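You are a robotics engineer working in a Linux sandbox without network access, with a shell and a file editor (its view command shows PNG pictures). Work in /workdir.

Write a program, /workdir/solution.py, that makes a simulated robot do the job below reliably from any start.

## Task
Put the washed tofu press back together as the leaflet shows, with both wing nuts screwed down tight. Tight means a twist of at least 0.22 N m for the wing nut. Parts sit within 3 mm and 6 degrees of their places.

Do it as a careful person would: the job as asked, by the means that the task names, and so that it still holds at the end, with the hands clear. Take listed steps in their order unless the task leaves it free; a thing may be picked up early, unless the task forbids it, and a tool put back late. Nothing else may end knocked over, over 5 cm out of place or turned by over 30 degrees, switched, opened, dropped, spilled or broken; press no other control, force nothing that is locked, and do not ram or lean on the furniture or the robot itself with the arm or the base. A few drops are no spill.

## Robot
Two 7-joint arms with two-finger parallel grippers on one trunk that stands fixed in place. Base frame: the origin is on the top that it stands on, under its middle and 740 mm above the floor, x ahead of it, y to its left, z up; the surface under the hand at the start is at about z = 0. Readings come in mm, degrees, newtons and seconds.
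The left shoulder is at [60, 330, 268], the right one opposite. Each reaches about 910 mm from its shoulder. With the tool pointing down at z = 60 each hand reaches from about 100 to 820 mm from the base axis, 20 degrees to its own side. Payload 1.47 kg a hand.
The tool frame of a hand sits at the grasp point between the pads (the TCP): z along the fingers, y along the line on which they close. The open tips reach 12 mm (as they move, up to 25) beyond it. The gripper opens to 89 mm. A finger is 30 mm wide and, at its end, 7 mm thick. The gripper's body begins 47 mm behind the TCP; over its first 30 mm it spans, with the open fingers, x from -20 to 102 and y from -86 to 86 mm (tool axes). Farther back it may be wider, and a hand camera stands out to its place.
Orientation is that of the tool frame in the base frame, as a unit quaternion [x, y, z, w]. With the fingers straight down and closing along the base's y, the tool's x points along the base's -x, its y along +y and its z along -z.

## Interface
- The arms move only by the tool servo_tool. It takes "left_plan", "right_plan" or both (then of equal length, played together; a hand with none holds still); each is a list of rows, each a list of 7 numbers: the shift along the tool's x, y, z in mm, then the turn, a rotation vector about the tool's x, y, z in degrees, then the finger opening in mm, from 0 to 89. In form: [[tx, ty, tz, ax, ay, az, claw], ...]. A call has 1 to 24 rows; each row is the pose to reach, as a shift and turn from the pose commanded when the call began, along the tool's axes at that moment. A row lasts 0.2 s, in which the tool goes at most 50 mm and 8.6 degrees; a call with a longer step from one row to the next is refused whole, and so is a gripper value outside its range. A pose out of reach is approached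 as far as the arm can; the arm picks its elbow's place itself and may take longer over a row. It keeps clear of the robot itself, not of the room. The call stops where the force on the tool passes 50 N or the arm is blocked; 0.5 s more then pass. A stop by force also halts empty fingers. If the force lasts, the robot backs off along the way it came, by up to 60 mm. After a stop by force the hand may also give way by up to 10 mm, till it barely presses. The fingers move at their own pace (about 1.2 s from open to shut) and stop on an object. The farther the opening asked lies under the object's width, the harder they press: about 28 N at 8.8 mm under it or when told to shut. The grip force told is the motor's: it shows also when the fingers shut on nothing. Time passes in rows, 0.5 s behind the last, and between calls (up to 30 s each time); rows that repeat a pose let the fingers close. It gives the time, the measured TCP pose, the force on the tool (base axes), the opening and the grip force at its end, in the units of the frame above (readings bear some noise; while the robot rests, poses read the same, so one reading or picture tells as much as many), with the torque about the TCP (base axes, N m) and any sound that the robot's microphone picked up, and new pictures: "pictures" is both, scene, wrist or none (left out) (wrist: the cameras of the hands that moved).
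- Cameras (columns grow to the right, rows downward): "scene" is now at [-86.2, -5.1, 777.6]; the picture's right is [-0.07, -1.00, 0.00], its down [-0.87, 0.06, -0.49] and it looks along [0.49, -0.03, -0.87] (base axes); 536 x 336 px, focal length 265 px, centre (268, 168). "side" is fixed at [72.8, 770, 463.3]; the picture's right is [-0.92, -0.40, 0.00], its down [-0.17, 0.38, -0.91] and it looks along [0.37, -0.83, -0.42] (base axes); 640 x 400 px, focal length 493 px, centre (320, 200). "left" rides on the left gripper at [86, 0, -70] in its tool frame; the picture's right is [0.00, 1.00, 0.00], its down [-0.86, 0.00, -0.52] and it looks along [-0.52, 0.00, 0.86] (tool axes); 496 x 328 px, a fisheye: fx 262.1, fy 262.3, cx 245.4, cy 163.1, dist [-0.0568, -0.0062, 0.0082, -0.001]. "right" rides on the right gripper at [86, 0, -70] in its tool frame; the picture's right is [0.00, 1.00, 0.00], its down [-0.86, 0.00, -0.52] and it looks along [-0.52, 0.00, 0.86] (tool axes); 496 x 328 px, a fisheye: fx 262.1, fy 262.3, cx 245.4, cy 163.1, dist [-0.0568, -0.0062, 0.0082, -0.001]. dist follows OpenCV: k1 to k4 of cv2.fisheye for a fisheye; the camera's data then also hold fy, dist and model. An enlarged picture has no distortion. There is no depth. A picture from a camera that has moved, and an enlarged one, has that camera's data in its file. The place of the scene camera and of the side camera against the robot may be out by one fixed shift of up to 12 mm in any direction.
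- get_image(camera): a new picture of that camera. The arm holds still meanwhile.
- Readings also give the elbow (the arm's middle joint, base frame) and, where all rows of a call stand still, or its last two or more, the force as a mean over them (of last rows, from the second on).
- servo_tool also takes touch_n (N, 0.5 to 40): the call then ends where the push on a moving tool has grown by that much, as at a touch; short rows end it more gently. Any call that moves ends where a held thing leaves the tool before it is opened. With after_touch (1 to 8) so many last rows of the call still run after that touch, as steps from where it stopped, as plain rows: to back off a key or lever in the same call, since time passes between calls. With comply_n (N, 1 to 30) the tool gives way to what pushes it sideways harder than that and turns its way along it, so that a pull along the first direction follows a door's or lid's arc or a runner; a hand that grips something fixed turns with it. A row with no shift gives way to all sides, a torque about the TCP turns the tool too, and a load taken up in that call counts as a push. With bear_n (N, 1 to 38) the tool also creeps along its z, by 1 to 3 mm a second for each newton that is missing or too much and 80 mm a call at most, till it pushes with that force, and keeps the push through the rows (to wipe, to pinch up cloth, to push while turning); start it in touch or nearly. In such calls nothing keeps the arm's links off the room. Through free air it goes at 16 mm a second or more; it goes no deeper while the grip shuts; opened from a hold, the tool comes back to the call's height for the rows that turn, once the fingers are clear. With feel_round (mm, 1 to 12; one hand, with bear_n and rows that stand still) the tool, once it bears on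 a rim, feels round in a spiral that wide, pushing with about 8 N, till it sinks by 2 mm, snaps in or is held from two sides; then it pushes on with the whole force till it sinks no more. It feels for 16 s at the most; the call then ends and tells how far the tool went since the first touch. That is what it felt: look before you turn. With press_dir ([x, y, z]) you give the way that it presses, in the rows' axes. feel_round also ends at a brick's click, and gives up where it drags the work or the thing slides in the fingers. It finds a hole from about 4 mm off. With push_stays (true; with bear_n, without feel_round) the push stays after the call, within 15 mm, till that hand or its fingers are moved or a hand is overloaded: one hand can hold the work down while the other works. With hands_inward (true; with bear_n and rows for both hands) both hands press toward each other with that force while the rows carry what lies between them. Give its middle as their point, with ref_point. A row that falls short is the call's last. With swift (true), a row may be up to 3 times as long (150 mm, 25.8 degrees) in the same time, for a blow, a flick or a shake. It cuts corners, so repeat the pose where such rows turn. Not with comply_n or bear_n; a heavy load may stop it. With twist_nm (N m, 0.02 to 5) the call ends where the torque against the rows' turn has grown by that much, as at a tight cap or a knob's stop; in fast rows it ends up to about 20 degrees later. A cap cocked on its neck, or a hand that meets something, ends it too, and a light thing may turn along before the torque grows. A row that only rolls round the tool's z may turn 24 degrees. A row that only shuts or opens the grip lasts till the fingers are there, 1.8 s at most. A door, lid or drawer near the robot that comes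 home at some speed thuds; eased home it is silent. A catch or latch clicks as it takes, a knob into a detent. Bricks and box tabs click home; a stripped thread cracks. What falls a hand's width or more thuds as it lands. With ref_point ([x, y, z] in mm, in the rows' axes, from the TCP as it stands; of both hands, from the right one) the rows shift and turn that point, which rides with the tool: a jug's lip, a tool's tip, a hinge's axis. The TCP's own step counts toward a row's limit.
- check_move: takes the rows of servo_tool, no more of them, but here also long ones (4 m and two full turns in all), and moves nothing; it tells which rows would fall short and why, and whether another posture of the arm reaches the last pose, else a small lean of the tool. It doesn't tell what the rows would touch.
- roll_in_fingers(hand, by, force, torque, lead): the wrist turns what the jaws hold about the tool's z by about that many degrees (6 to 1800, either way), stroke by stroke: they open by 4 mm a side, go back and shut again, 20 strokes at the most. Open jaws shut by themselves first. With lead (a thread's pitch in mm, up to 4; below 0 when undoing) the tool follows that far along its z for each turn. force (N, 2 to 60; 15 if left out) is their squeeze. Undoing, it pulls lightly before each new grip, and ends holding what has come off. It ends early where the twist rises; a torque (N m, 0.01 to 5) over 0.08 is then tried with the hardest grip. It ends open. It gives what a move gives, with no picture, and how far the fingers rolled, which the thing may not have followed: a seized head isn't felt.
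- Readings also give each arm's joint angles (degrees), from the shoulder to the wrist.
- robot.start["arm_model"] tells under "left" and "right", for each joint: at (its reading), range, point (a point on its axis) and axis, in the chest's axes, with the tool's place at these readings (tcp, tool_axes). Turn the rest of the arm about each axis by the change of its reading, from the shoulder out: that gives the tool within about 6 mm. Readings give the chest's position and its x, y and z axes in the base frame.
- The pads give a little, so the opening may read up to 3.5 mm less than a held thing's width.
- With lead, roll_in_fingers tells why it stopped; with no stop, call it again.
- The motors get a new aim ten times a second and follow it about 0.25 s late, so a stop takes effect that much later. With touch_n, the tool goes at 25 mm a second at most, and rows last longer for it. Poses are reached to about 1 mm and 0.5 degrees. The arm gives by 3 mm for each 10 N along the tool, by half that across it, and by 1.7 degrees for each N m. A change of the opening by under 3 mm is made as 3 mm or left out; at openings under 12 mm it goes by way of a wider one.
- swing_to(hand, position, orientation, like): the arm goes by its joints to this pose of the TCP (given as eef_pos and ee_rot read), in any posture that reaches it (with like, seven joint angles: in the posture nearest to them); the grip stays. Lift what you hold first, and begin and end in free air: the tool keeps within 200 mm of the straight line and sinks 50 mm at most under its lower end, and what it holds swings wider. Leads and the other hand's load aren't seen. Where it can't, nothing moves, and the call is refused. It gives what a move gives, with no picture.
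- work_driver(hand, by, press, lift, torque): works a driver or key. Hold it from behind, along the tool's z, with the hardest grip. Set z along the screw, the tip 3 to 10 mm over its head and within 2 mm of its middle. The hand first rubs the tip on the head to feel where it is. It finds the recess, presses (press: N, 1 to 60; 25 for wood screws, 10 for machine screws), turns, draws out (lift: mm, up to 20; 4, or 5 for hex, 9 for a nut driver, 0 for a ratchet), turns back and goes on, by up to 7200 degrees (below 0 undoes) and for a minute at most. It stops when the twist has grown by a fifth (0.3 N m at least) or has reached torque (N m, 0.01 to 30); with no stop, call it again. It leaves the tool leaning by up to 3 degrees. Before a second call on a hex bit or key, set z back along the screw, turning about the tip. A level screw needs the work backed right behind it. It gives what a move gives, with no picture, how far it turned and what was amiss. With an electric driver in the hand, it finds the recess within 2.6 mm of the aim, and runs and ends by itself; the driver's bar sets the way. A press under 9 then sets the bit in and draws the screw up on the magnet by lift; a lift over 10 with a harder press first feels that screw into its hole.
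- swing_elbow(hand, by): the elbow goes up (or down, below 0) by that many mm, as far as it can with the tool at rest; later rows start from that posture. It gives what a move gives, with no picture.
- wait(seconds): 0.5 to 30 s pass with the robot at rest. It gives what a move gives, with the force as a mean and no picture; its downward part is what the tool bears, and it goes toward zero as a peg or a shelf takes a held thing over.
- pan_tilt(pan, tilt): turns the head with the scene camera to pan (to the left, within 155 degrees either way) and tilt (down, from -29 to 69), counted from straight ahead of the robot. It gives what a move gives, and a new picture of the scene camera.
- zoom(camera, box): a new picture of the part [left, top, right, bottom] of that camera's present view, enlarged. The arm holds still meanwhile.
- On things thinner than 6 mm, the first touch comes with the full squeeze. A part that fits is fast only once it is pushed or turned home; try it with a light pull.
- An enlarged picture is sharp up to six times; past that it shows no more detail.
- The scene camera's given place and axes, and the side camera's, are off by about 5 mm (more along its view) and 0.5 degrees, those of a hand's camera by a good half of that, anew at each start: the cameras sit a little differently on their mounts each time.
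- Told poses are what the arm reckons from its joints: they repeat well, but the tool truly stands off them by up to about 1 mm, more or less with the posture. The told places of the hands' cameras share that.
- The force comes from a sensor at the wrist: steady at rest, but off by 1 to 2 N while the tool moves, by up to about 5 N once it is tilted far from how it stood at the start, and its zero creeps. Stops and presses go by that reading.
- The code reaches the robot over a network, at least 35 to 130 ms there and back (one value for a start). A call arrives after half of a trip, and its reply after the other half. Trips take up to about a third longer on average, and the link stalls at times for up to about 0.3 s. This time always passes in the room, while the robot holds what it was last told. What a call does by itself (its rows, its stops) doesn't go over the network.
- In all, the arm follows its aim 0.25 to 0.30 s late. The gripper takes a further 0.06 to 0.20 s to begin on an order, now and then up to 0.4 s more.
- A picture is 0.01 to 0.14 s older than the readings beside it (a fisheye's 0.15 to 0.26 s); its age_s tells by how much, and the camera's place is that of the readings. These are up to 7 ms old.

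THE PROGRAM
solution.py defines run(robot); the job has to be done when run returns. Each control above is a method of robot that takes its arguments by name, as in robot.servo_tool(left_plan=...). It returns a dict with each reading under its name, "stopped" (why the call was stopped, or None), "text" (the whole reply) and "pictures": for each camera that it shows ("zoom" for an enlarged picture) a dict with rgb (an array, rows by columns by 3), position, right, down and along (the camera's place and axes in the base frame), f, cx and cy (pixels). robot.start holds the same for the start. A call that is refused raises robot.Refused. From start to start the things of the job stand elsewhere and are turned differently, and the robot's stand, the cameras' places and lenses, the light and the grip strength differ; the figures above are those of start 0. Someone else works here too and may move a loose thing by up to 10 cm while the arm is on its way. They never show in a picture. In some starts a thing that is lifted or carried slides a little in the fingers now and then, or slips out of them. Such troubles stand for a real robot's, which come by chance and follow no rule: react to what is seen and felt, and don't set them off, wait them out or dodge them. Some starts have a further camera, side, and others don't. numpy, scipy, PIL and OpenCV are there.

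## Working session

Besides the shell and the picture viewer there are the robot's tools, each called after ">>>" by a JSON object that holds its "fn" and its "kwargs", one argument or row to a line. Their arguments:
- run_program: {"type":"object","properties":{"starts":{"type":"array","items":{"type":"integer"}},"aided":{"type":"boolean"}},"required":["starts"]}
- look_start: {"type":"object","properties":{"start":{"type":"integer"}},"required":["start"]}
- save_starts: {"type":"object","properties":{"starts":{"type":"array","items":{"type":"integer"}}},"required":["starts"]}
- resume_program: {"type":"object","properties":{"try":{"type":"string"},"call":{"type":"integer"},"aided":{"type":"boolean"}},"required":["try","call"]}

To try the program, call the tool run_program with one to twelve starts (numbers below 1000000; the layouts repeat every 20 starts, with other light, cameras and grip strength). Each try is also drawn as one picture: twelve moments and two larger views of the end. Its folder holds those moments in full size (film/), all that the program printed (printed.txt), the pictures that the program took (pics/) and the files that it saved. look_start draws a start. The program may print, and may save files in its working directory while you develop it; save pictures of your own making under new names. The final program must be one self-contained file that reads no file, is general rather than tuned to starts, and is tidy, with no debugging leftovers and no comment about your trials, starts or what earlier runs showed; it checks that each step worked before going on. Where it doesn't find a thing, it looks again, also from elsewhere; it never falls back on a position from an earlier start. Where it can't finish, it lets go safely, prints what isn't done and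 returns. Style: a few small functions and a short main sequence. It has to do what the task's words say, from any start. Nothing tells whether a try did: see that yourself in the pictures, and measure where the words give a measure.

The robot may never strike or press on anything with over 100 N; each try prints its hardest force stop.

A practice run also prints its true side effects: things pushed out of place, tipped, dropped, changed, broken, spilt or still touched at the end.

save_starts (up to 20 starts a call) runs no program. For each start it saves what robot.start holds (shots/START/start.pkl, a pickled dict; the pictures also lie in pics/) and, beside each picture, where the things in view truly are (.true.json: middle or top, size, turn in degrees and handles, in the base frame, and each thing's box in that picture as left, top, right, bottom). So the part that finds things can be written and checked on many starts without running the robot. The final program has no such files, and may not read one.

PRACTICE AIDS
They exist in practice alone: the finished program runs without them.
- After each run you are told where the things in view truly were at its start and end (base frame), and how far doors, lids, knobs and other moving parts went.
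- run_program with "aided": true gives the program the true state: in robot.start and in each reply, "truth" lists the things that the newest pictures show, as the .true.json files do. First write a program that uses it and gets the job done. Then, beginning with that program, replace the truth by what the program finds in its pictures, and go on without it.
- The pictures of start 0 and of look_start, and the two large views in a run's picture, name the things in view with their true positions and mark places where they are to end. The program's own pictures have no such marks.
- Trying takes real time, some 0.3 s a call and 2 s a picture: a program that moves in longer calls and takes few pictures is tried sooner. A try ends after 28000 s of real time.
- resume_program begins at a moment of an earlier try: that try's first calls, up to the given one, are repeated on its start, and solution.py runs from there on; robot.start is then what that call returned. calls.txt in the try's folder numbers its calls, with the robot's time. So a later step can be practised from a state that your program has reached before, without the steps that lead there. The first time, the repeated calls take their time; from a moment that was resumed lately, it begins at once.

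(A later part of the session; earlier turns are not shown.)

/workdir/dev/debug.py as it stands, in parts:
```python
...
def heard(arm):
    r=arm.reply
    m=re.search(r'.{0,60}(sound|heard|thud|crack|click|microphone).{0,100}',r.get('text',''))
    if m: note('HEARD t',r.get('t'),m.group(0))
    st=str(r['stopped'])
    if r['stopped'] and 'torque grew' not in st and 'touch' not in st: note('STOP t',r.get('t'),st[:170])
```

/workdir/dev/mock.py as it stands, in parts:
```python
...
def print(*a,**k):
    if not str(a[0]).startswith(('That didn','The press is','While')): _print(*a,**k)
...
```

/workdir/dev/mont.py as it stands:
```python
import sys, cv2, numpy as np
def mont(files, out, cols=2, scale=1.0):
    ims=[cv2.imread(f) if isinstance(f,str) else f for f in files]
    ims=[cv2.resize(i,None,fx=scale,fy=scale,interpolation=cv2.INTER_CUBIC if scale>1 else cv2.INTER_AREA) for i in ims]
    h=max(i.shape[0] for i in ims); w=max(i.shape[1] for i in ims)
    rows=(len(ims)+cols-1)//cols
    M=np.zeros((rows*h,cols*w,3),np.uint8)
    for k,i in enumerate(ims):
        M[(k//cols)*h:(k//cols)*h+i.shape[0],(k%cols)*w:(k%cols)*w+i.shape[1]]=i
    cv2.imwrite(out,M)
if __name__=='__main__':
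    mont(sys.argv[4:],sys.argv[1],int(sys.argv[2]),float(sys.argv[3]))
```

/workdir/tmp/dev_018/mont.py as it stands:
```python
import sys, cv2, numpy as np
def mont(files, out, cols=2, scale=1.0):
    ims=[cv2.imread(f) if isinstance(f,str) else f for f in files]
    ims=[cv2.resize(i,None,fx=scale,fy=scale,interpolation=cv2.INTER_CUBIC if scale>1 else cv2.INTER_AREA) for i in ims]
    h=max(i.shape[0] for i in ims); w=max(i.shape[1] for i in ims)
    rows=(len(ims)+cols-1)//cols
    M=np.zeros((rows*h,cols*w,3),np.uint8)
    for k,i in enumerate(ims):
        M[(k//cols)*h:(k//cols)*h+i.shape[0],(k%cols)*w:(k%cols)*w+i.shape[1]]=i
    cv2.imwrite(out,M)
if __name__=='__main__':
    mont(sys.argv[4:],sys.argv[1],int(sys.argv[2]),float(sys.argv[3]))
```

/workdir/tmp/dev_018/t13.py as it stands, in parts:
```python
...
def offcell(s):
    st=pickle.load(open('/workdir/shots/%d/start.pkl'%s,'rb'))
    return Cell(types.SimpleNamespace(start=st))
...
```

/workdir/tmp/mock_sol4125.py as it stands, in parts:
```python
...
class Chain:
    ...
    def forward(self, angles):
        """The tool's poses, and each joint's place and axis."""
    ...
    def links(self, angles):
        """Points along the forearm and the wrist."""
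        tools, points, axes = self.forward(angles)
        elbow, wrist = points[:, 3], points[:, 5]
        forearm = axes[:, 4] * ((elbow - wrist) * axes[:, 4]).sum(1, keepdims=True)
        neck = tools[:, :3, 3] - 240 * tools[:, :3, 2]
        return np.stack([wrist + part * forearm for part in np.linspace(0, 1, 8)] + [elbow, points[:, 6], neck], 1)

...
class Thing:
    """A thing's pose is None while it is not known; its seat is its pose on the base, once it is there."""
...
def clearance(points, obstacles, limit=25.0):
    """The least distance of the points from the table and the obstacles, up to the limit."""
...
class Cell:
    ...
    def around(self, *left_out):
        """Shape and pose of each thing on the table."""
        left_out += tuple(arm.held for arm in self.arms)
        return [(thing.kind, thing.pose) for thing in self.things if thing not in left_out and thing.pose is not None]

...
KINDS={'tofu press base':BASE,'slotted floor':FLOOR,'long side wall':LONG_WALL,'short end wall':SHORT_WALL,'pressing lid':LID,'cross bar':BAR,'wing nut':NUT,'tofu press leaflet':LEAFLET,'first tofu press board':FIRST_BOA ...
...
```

>>> {"fn": "run_program", "kwargs": {
  "starts": [1,2,15]
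}}

```text
start 1: the program ran to its end; ended at 1237 s after 907 calls; force stops 0; side effects: none; picture: runs/021_start1/film.png
truly, at the start (base frame, mm): tofu press base middle [289.0, 123.0, 68.0], turned -8.0 degrees; slotted floor middle [197.0, 496.0, 14.0], turned 169.0 degrees; long side wall middle [371.0, 396.0, 38.0], turned -96.0 degrees; short end wall middle [256.0, -146.0, 36.0], turned 10.0 degrees; long side wall middle [451.0, 388.0, 38.0], turned -96.0 degrees; short end wall middle [267.0, -210.0, 36.0], turned 10.0 degrees; pressing lid middle [353.0, -338.0, 41.0], turned -68.0 degrees; cross bar middle [407.0, -102.0, 20.0], turned 130.0 degrees; wing nut middle [200.0, 403.0, 9.0], turned -27.0 degrees; wing nut middle [264.0, -361.0, 17.0], turned 5.0 degrees; tofu press leaflet middle [630.0, 45.0, 133.0], turned -90.0 degrees; first tofu press board middle [357.0, 398.0, 9.0], turned -96.0 degrees; second tofu press board middle [336.0, -228.0, 9.0], turned -80.0 degrees
truly, at the end (base frame, mm): tofu press base middle [288.0, 123.0, 68.0], turned -9.0 degrees; slotted floor middle [288.0, 123.0, 30.0], turned 171.0 degrees; long side wall middle [294.0, 159.0, 49.0], turned 171.0 degrees; short end wall middle [363.0, 111.0, 52.0], turned 81.0 degrees; long side wall middle [282.0, 86.0, 49.0], turned 171.0 degrees; short end wall middle [213.0, 134.0, 52.0], turned -99.0 degrees; pressing lid middle [287.0, 123.0, 69.0], turned -9.0 degrees; cross bar middle [288.0, 123.0, 110.0], turned 171.0 degrees; wing nut middle [390.0, 106.0, 129.0], turned -133.0 degrees; wing nut middle [185.0, 139.0, 129.0], turned -24.0 degrees
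That didn't work: the wing nut slipped out.
The press is together and both wing nuts are tight.

start 2: the program ran to its end; ended at 1096 s after 750 calls; force stops 0; side effects: none; picture: runs/021_start2/film.png
truly, at the start (base frame, mm): tofu press base middle [297.0, -13.0, 68.0], turned 158.0 degrees; slotted floor middle [246.0, 369.0, 19.0], turned -98.0 degrees; long side wall middle [338.0, 267.0, 38.0], turned -87.0 degrees; short end wall middle [220.0, -220.0, 36.0], turned 13.0 degrees; long side wall middle [418.0, 271.0, 38.0], turned -87.0 degrees; short end wall middle [234.0, -284.0, 36.0], turned 13.0 degrees; pressing lid middle [342.0, -368.0, 41.0], turned 113.0 degrees; cross bar middle [413.0, -274.0, 24.0], turned -77.0 degrees; wing nut middle [57.0, 227.0, 9.0], turned -156.0 degrees; wing nut middle [226.0, -350.0, 17.0], turned -30.0 degrees; tofu press leaflet middle [585.0, 10.0, 133.0], turned -90.0 degrees; first tofu press board middle [323.0, 266.0, 9.0], turned -87.0 degrees; second tofu press board middle [304.0, -298.0, 9.0], turned -77.0 degrees
truly, at the end (base frame, mm): tofu press base middle [319.0, -8.0, 68.0], turned 153.0 degrees; slotted floor middle [319.0, -9.0, 30.0], turned -27.0 degrees; long side wall middle [335.0, 25.0, 49.0], turned -27.0 degrees; short end wall middle [386.0, -43.0, 52.0], turned 63.0 degrees; long side wall middle [301.0, -41.0, 49.0], turned 153.0 degrees; short end wall middle [250.0, 27.0, 52.0], turned 63.0 degrees; pressing lid middle [317.0, -8.0, 69.0], turned 153.0 degrees; cross bar middle [319.0, -8.0, 110.0], turned -27.0 degrees; wing nut middle [377.0, -130.0, 12.0], turned -53.0 degrees; wing nut middle [229.0, -351.0, 17.0], turned -30.0 degrees
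That didn't work: the slotted floor was held up over its seat.
That didn't work: the left arm can't get down there.
That didn't work: the right arm finds no way: it found no way there; nothing moved.
That didn't work: the right arm finds no way: it found no way there; nothing moved.
That didn't work: the wing nut slipped out.
That didn't work: the left arm was held up: stopped (left hand): the held thing left the tool; the commanded pose is now the measured one.
While clearing up: the wing nut slipped out.
That didn't work: the base has been moved.
Not done: the base has been moved. The wing nuts are not tight. Not in place: wing nut, wing nut.

start 15: the program ran to its end; ended at 208 s after 136 calls; force stops 0; side effects: none; picture: runs/021_start15/film.png
truly, at the start (base frame, mm): tofu press base middle [345.0, 108.0, 68.0], turned -161.0 degrees; slotted floor middle [224.0, 529.0, 16.0], turned 172.0 degrees; long side wall middle [372.0, 435.0, 38.0], turned -101.0 degrees; short end wall middle [279.0, -110.0, 36.0], turned -7.0 degrees; long side wall middle [450.0, 419.0, 38.0], turned -101.0 degrees; short end wall middle [271.0, -175.0, 36.0], turned -7.0 degrees; pressing lid middle [365.0, -272.0, 41.0], turned -97.0 degrees; cross bar middle [443.0, -226.0, 24.0], turned -97.0 degrees; wing nut middle [166.0, 322.0, 9.0], turned 28.0 degrees; wing nut middle [252.0, -287.0, 17.0], turned 151.0 degrees; tofu press leaflet middle [604.0, 39.0, 133.0], turned -90.0 degrees; first tofu press board middle [357.0, 438.0, 9.0], turned -101.0 degrees; second tofu press board middle [332.0, -212.0, 9.0], turned -97.0 degrees
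truly, at the end (base frame, mm): tofu press base middle [345.0, 108.0, 68.0], turned -161.0 degrees; slotted floor middle [320.0, 463.0, 19.0], turned 69.0 degrees; long side wall middle [372.0, 435.0, 38.0], turned -101.0 degrees; short end wall middle [279.0, -110.0, 36.0], turned -7.0 degrees; long side wall middle [450.0, 419.0, 38.0], turned -101.0 degrees; short end wall middle [271.0, -175.0, 36.0], turned -7.0 degrees; pressing lid middle [365.0, -272.0, 41.0], turned -97.0 degrees; cross bar middle [443.0, -226.0, 24.0], turned -97.0 degrees; wing nut middle [166.0, 322.0, 9.0], turned 28.0 degrees; wing nut middle [252.0, -287.0, 17.0], turned 151.0 degrees
That didn't work: the left arm was held up: stopped (left hand): the held thing left the tool; the commanded pose is now the measured one.
While clearing up: the slotted floor slipped out.
That didn't work: no way was found to take the slotted floor.
That didn't work: no way was found to take the slotted floor.
That didn't work: no way was found to take the slotted floor.
That didn't work: no way was found to take the slotted floor.
That didn't work: no way was found to take the slotted floor.
Not done: no way was found to take the slotted floor. The wing nuts are not tight. Not in place: long wall, long wall, short wall, short wall, lid, cross bar, slotted floor, wing nut, wing nut.
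```

```bash
cd /workdir; cat > dev/sumlog.sh <<'E'
for d in "$@"; do echo "== $d"; grep -E "^(TROUBLE|STOP|HEARD|nudge|felt|refused|steps|calibrated)" /workdir/runs/$d/log.txt | sed 's/ stopped in row/ row/' | cut -c1-${W:-130} | uniq | head -${H:-40}; done
E
bash dev/sumlog.sh 021_start1 021_start2 021_start15
```

```text
== 021_start1
calibrated left [3.09 -2.30 -0.48 0.11 0.09 0.23 -3.59 -5.74 0.06] 11.94
calibrated right [-0.34 -0.51 0.49 -0.12 0.06 -0.35 -1.21 -0.31 0.00] 10.04
STOP t 168.50 row 8 (left hand): the force on the tool changed by as much as was asked; the commanded pose now lies on the row's l
STOP t 217.80 row 6 (left hand): the force on the tool changed by as much as was asked; the commanded pose now lies on the row's l
STOP t 254.80 row 6 (left hand): the force on the tool changed by as much as was asked; the commanded pose now lies on the row's l
STOP t 330.80 row 14 (left hand): the force on the tool changed by as much as was asked; the commanded pose now lies on the row's 
STOP t 435.50 row 21 (right hand): the force on the tool changed by as much as was asked; the commanded pose now lies on the row's
STOP t 485.00 row 18 (right hand): the force on the tool changed by as much as was asked; the commanded pose now lies on the row's
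nudge 9.33 left [200 403 8.79] [-42 73] 36.00 [-22 -1.27 0.02 157 5.47 60 3.84]
STOP t 561.10 row 13 (left hand): the force on the tool changed by as much as was asked; the commanded pose now lies on the row's 
STOP t 578.10 row 8 (left hand): the force on the tool changed by as much as was asked; the commanded pose now lies on the row's l
STOP t 600.90 row 13 (left hand): the force on the tool changed by as much as was asked; the commanded pose now lies on the row's 
STOP t 616.80 row 7 (left hand): the force on the tool changed by as much as was asked; the commanded pose now lies on the row's l
TROUBLE the wing nut slipped out
STOP t 644.60 row 13 (left hand): the force on the tool changed by as much as was asked; the commanded pose now lies on the row's 
STOP t 669.30 row 7 (left hand): the force on the tool changed by as much as was asked; the commanded pose now lies on the row's l
STOP t 673.10 row 2 (left hand): it sank and bears again, or is held from two sides; the commanded pose is now the measured one
felt row 2 (left hand): it sank and bears again, or is held from two sides; the commanded pose is now the measured one [1.48 -0.19
STOP t 858.60 row 13 (right hand): the force on the tool changed by as much as was asked; the commanded pose now lies on the row's
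STOP t 876.50 row 8 (right hand): the force on the tool changed by as much as was asked; the commanded pose now lies on the row's 
STOP t 901.00 row 14 (right hand): the force on the tool changed by as much as was asked; the commanded pose now lies on the row's
STOP t 918.50 row 9 (right hand): the force on the tool changed by as much as was asked; the commanded pose now lies on the row's 
steps 0.00 [0.00 0.05 0.11] 192.36
steps 0.00 [0.00 0.07 0.17 0.26] 57.19
steps 0.01 [0.00 -0.01 0.00 0.06 0.17 0.29] 46.22
STOP t 1143.20 row 1 (left hand): the held thing left the tool; the commanded pose is now the measured one
STOP t 1146.80 row 1 (left hand): the held thing left the tool; the commanded pose is now the measured one
steps 0.00 [0.00 -0.01 0.05 0.14 0.26 0.00 0.12 0.23 -0.01 0.28 0.67] 50.63
steps 0.00 [0.00 0.01 0.08 0.18 0.32 0.68] 41.35
steps 0.00 [0.00 0.22 0.60] 36.53
steps 0.00 [0.00 0.17 0.30 0.70] 37.68
== 021_start2
calibrated left [1.56 -5.12 6.36 -0.09 0.21 -0.18 -7.28 1.14 0.19] 8.48
calibrated right [-2.62 -0.80 5.39 0.33 -0.18 0.39 -0.81 -0.74 -0.27] 21.35
TROUBLE the slotted floor was held up over its seat
STOP t 164.30 row 6 (left hand): the force on the tool changed by as much as was asked; the commanded pose now lies on the row's l
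STOP t 201.80 row 8 (left hand): the force on the tool changed by as much as was asked; the commanded pose now lies on the row's l
STOP t 251.70 row 6 (right hand): the force on the tool changed by as much as was asked; the commanded pose now lies on the row's 
STOP t 302.30 row 6 (left hand): the force on the tool changed by as much as was asked; the commanded pose now lies on the row's l
STOP t 457.00 row 21 (right hand): the force on the tool changed by as much as was asked; the commanded pose now lies on the row's
STOP t 504.00 row 18 (right hand): the force on the tool changed by as much as was asked; the commanded pose now lies on the row's
nudge 15.52 left [57 226 9.00] [82 -69] 36.00 [129 25 32 154 151 -45 -119]
TROUBLE the left arm can't get down there
nudge 16.15 right [57 226 9.00] [82 -69] 36.00 [40 41 48 121 -114 16.74 -49]
TROUBLE the right arm finds no way: it found no way there; nothing moved
nudge 17.47 right [57 227 9.00] [101 -37] 36.00 [36 47 46 119 -104 5.03 -82]
refused out of reach
nudge 8.05 right [143 227 9.07] [-11.98 -68] 36.00 [69 45 -0.04 89 41 62 54]
TROUBLE the right arm finds no way: it found no way there; nothing moved
nudge 8.47 right [144 228 8.76] [-11.98 -68] 36.00 [33 57 47 91 -3.32 52 79]
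STOP t 916.50 row 13 (left hand): the force on the tool changed by as much as was asked; the commanded pose now lies on the row's 
STOP t 933.50 row 8 (left hand): the force on the tool changed by as much as was asked; the commanded pose now lies on the row's l
STOP t 956.30 row 14 (left hand): the force on the tool changed by as much as was asked; the commanded pose now lies on the row's 
STOP t 973.60 row 9 (left hand): the held thing left the tool; the commanded pose is now the measured one
TROUBLE the wing nut slipped out
STOP t 1013.40 row 14 (left hand): the force on the tool changed by as much as was asked; the commanded pose now lies on the row's
HEARD t 1021.30 heard: thud
STOP t 1021.30 stopped (left hand): the held thing left the tool; the commanded pose is now the measured one
TROUBLE the left arm was held up: stopped (left hand): the held thing left the tool; the commanded pose is now the measured one
TROUBLE in clearing up the wing nut slipped out
STOP t 1046.20 row 14 (left hand): the force on the tool changed by as much as was asked; the commanded pose now lies on the row's
TROUBLE the base has been moved
STOP t 1087.70 row 6 (left hand): the force on the tool changed by as much as was asked; the commanded pose now lies on the row's 
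== 021_start15
calibrated left [-0.15 2.51 -5.02 -0.29 0.00 -0.17 -9.26 12.22 -0.01] 12.98
calibrated right [-2.03 0.52 2.63 -0.02 0.06 -0.08 -0.57 0.64 0.11] 11.55
HEARD t 150.40 heard: thud
STOP t 150.40 stopped (left hand): the held thing left the tool; the commanded pose is now the measured one
TROUBLE the left arm was held up: stopped (left hand): the held thing left the tool; the commanded pose is now the measured one
TROUBLE in clearing up the slotted floor slipped out
TROUBLE no way was found to take the slotted floor
```

```bash
cd /workdir; sed -i "s/'touch' not in st/'changed by as much' not in st/" dev/debug.py; cat > dev/lg.sh <<'E'
# lg.sh run from to
sed -n "$2,$3p" /workdir/runs/$1/log.txt | grep -v "^STOP.*changed by as much" | sed -E 's/(-?[0-9]+\.[0-9])[0-9]/\1/g; s/-0\.0/0/g; s/ stopped in row/ row/' | cut -c1-${W:-140}
E
grep -n "plan\|TROUBLE" runs/021_start2/log.txt | head -8 | cut -c1-60; bash dev/lg.sh 021_start2 38 70
```

```text
40:plan slotted floor left 13.12 [-6.00 0.00 23 0.00 180 0.0
42:plan slotted floor left 13.02 [-6.00 0.00 23 0.00 180 0.0
51:TROUBLE the slotted floor was held up over its seat
53:plan slotted floor left 8.19 [24 0.00 26 0.00 180 0.00] [
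55:plan slotted floor left 8.21 [24 0.00 26 0.00 180 0.00] [
72:plan long wall right 4.60 [-0.00 0.00 59 180 0.00 0.00] [
74:plan long wall right 4.07 [-0.00 0.00 59 180 0.00 0.00] [
93:plan long wall left 4.32 [-0.00 0.00 59 0.00 180 0.00] [9
locate wing nut 0.4 [489 148 15.6] 90.0 90.8
#12 pick_out
plan slotted floor left 13.1 [-6.0 0.0 23 0.0 180 0.0] [-0.4 3.9 -30 155 -157 -29 31]
#13 refind slotted floor 0.9 [0.5 -0.5 0.1 -0.5 -0.3 -0.2]
plan slotted floor left 13.0 [-6.0 0.0 23 0.0 180 0.0] [-0.5 3.3 -30 155 -157 -29 31]
down None [1.3 -0.3 -0.1]
grip 58.0 [0.0 -0.1 0.8]
swing refused [-12.6 -15.2 -11.8 150 -171 -49 53] [55 -4.9 -0.1 132 0 53 33]
swing refused [-12.6 -15.2 -11.8 150 -171 -49 53] [21 -10.0 -5.9 141 -86 1.9 43]
swing refused [2.7 -12.8 -7.7 146 -126 -23 46] [21 -10.0 -5.9 141 -86 1.9 43]
#14 hold 0.9 [0.6 0.0 -0.2 0.4 -0.2 0.2]
#15 base 0.9 [0.9 0.4 0.1 0.0 0.0 0.2]
error [-0.6 0 126 0.4 -0.1 0.0]
TROUBLE the slotted floor was held up over its seat
plan slotted floor left 8.1 [24 0.0 26 0.0 180 0.0] [-21 14.9 0.1 137 0.0 29 -20]
#16 refind slotted floor 0.9 [0.3 0.1 0 0 0.2 -0.1]
plan slotted floor left 8.2 [24 0.0 26 0.0 180 0.0] [-21 14.8 0.1 137 0.0 28 -20]
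down None [-0.2 -0.6 0.5]
grip 58.0 [0.2 0.3 0.7]
#17 hold 0.8 [-0.5 0.0 -0.1 0 0.1 0]
#18 base 0.9 [-0.1 0.3 0 0.0 0 0.0]
error [-1.0 -0.3 125 0.0 0.1 0.0]
#19 hold 1.0 [0.0 0 0.0 0.0 0 0.1]
#20 base 0.9 [0.3 0.0 -0.1 0 0.0 0]
error [-0.5 0.2 16.3 0.1 0.1 0.2]
#21 hold 1.0 [0.0 0 0 0 0 0.0]
#22 base 0.9 [0.1 -0.2 0 0 0.0 0]
error [0.0 0.0 14.9 -0.3 -0.1 -0.2]
lowered -3.0 row 8 ( [-0.5 0.2 -0.2 -0.3 0 -0.2]
#23 base 0.9 [-0.5 -0.3 0.2 0.0 0 0]
#24 sits 1.0 [0.3 0.1 0.3]
```

```bash
cd /workdir; n=$(grep -n "SAVED state7" runs/021_start2/log.txt | cut -d: -f1); bash dev/lg.sh 021_start2 $n 400 | grep -v "^swing refused\|^#[0-9]* pick_out" | tail -62
```

```text
refused out of reach
plan wing nut left 30.3 [0.0 16.1 12.1 70 -70 69] [88 -9.1 -30 167 167 -21 72]
refused out of reach
plan wing nut left 34.7 [0.0 16.1 12.1 70 70 -69] [105 -11.7 -42 168 159 -22 -96]
refused out of reach
plan wing nut left 37.3 [0.0 16.1 12.1 70 70 -69] [79 -8.3 -23 167 171 -21 -114]
refused out of reach
plan wing nut left 38.3 [0.0 16.1 12.1 70 -70 69] [88 -9.1 -30 167 167 -21 72]
refused out of reach
plan wing nut left 42.7 [0.0 16.1 12.1 70 70 -69] [105 -11.7 -42 168 159 -22 -96]
refused out of reach
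plan wing nut left 45.3 [0.0 16.1 12.1 70 70 -69] [79 -8.3 -23 167 171 -21 -114]
refused out of reach
plan wing nut left 46.3 [0.0 16.1 12.1 70 -70 69] [88 -9.1 -30 167 167 -21 72]
refused out of reach
plan wing nut left 50.7 [0.0 16.1 12.1 70 70 -69] [105 -11.7 -42 168 159 -22 -96]
refused out of reach
plan wing nut left 53.3 [0.0 16.1 12.1 70 70 -69] [79 -8.3 -23 167 171 -21 -114]
refused out of reach
plan wing nut left 54.3 [0.0 16.1 12.1 70 -70 69] [88 -9.1 -30 167 167 -21 72]
refused out of reach
plan wing nut left 58.7 [0.0 16.1 12.1 70 70 -69] [105 -11.7 -42 168 159 -22 -96]
refused out of reach
nudge 8.0 right [143 227 9.0] [-11.9 -68] 36.0 [69 45 0 89 41 62 54]
TROUBLE the right arm finds no way: it found no way there; nothing moved
#95 refind wing nut 0.9 [-0.6 -3.1 -1.2 0.9 -0.1 16.7]
nudge 8.4 right [144 228 8.7] [-11.9 -68] 36.0 [33 57 47 91 -3.3 52 79]
plan wing nut right 8.7 [0.0 16.3 22 69 -69 70] [81 25 1.8 121 -1.3 34 -98]
#96 refind wing nut 0.9 [-15.0 -0.4 17.1 6.0 -43 -16.2]
plan wing nut left 22.1 [0.0 16.4 22 69 69 -69] [133 -11.8 -52 167 155 -23 -117]
#97 refind wing nut 0.7 [0.4 -1.4 1.2 0.9 0.8 -16.7]
plan wing nut left 21.7 [0 16.7 22 68 68 -70] [133 -11.8 -52 167 155 -23 -116]
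down None [-0.6 -0.8 -0.9]
grip 41.9 [0.3 -0.1 0.9]
plan wing nut left 6.1 [0.0 16.4 22 69 -69 70] [8.5 1.4 0 154 0.0 24 69]
#98 refind wing nut 0.9 [-1.3 -1.2 -0.9 -0.5 0.8 -17.9]
plan wing nut left 6.1 [0 16.5 22 69 -69 70] [8.7 1.5 -0.1 154 0.0 25 70]
down None [-0.1 -0.3 -0.6]
grip 41.9 [0.1 -0.1 0.2]
STOP t 973.6 row 9 (left hand): the held thing left the tool; the commanded pose is now the measured one
TROUBLE the wing nut slipped out
locate wing nut 0.6 [411 293 6.1] 25.9 2.9
locate wing nut 0.9 [416 295 4.7] 27.0 2.2
plan wing nut left 6.1 [0.0 0.0 27 180 0.0 0.0] [5.7 2.5 0 152 0.0 25 33]
#101 refind wing nut 0.8 [-4.1 -0.1 0.2 0.2 1.2 -1.9]
plan wing nut left 5.2 [0.0 0.0 27 180 0.0 0.0] [6.1 2.0 0 153 0.0 25 31]
down None [0.0 0 -1.2]
grip 18.0 [0.1 -0.1 0.0]
HEARD t 1021.3 heard: thud
STOP t 1021.3 stopped (left hand): the held thing left the tool; the commanded pose is now the measured one
TROUBLE the left arm was held up: stopped (left hand): the held thing left the tool; the commanded pose is now the measured one
TROUBLE in clearing up the wing nut slipped out
locate wing nut 0.8 [450 99 4.0] 101.3 3.5
plan wing nut left 3.6 [0.0 0.0 27 0.0 -180 0.0] [30 17.6 0.5 132 -0.3 30 -48]
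#103 refind wing nut 0.7 [3.2 1.6 -0.3 0.5 -0.1 -0.7]
plan wing nut left 3.3 [0.0 0.0 27 0.0 -180 0.0] [30 17.1 0.5 133 -0.3 30 -49]
down None [0.4 -0.5 -0.8]
grip 18.0 [0.0 0.0 -0.1]
#104 hold 0.9 [0.1 -0.3 1.0 -0.7 -0.1 -1.9]
#105 base 0.1 [0.7 -5.6 0 0 -0.1 0.1]
locate press 0.7 [318 -9.0 0.9] -26.9 0.0
TROUBLE the base has been moved
```

```bash
cd /workdir; bash dev/lg.sh 021_start15 38 56; ls runs/021_start15/film runs/021_start2/film | tr '\n' ' '; python3 dev/mont.py tmp/a.png 3 0.75 runs/021_start15/d016.png runs/021_start15/d014.png runs/021_start2/d105.png >/dev/null
```

```text
sharpen first board 0.9 [1.4 -1.5 -1.3]
locate slotted floor 0.8 [226 529 9.2] -8.3 8.2
locate wing nut 0.0
#12 pick_out
plan slotted floor left 12.0 [5.4 0.0 25 0 -165 0] [-4.7 -17.2 -48 166 -36 34 152]
#13 refind slotted floor 1.0 [-0.3 0.2 0.4 -0.3 0 0.1]
plan slotted floor left 11.8 [5.4 0.0 25 0 -165 0] [-4.8 -17.1 -48 166 -35 34 151]
down None [-0.3 0.3 0.3]
grip 57.9 [0.0 -0.2 1.2]
HEARD t 150.4 heard: thud
STOP t 150.4 stopped (left hand): the held thing left the tool; the commanded pose is now the measured one
TROUBLE the left arm was held up: stopped (left hand): the held thing left the tool; the commanded pose is now the measured one
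TROUBLE in clearing up the slotted floor slipped out
locate slotted floor 0.9 [320 463 12.3] 69.1 9.9
#14 pick_out
#15 refind slotted floor 0.9 [0.4 0.1 0.3 -0.4 -0.3 0]
TROUBLE no way was found to take the slotted floor
#16 refind slotted floor 0.9 [0 0.0 -0.1 0.0 0 0]
TROUBLE no way was found to take the slotted floor
runs/021_start15/film: 00_0s.png 01_10s.png 02_31s.png 03_41s.png 04_55s.png 05_66s.png 06_105s.png 07_131s.png 08_150s.png 09_174s.png 10_193s.png 11_208s.png  runs/021_start2/film: 00_0s.png 01_39s.png 02_100s.png 03_136s.png 04_191s.png 05_269s.png 06_371s.png 07_510s.png 08_704s.png 09_830s.png 10_982s.png 11_1096s.png 
```

View /workdir/runs/021_start2/film.png

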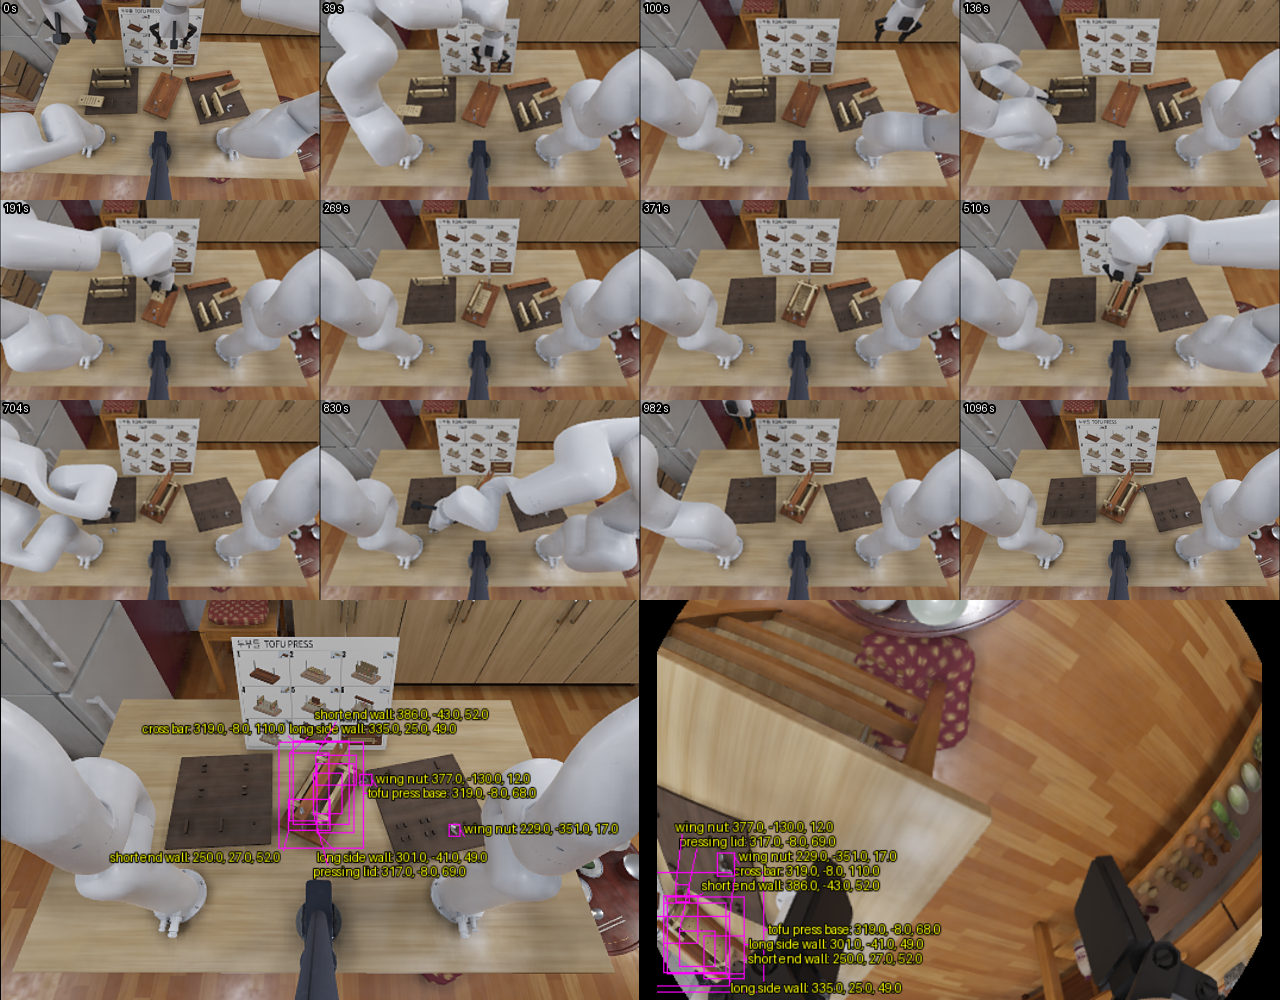

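```bash
cd /workdir; python3 - <<'E'
import cv2,numpy as np
f='runs/021_start2/film/'
a=[cv2.imread(f+n) for n in ('08_704s.png','09_830s.png','10_982s.png')]
print(a[0].shape); h,w=a[0].shape[:2]
cv2.imwrite('tmp/a.png',np.hstack([cv2.resize(i[int(h*.05):int(h*.8),int(w*.25):int(w*.8)],None,fx=1.4,fy=1.4) for i in a]))
E
awk '$2>790 && $2<900' runs/021_start2/calls.txt | awk '{printf "%s:%s:%s ",$1,$2,substr($4,1,5)}'; cd dev; cat > t18.py <<'E'
from t13 import *
cell=offcell(2); S=pickle.load(open('/workdir/runs/021_start2/state7.pkl','rb'))
byname={k.name:k for k in KINDS.values()}
cell.things=[Thing(byname[n],p) for n,p,s in S[:13]]
arm=cell.arms[1]
for q in ([33,57,47,91,-3.3,52,79],[36,47,46,119,-104,5,-82],[69,45,0,89,41,62,54]):
    q=np.array([q],float); L=arm.chain.links(q)[0]; t,p,ax=arm.chain.forward(q)
    print(t[0,:3,3].round(),[round(clearance(x[None],cell.around(),200)) for x in L],p[0,[3,5,6]].round().tolist(),ax[0,5].round(2))
E
python3 t18.py
```

```text
(400, 640, 3)
541:790.5:servo 542:792.0:swing 543:795.6:swing 544:795.7:check 545:796.9:servo 546:797.0:check 547:804.4:servo 548:804.5:check 549:805.7:servo 550:811.7:swing 551:815.0:swing 552:816.7:swing 553:818.7:swing 554:819.6:servo 555:821.2:servo 556:829.6:swing 557:829.6:check 558:830.4:servo 559:832.4:servo 560:833.5:wait 561:833.6:zoom 562:842.6:servo 563:845.4:swing 564:849.4:swing 565:849.5:check 566:850.7:servo 567:851.7:servo 568:853.7:servo 569:857.9:servo 570:859.1:servo 571:861.6:check 572:862.4:servo 573:865.0:swing 574:868.3:swing 575:868.4:check 576:869.3:servo 577:869.4:check 578:871.4:servo 579:872.5:wait 580:872.6:zoom 581:882.4:check 582:883.6:servo 583:887.8:swing 584:895.1:swing 585:895.1:check 586:895.9:servo 587:896.0:check 588:897.1:wait 589:897.2:zoom [163. 259.  33.] [142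, 133, 162, 190, 200, 200, 200, 200, 200, 136, 174] [[262.0, -153.0, 397.0], [282.0, 160.0, 240.0], [251.0, 242.0, 153.0]] [-0.74  0.33  0.58]
[ 30. 231.  30.] [71, 106, 144, 182, 200, 200, 200, 200, 200, 133, 115] [[231.0, -159.0, 441.0], [160.0, 89.0, 203.0], [66.0, 150.0, 151.0]] [-0.29 -0.84 -0.47]
[156. 255.  30.] [149, 155, 189, 200, 200, 200, 200, 200, 200, 133, 173] [[148.0, -102.0, 438.0], [255.0, 179.0, 256.0], [244.0, 241.0, 151.0]] [-0.54  0.7   0.47]
```

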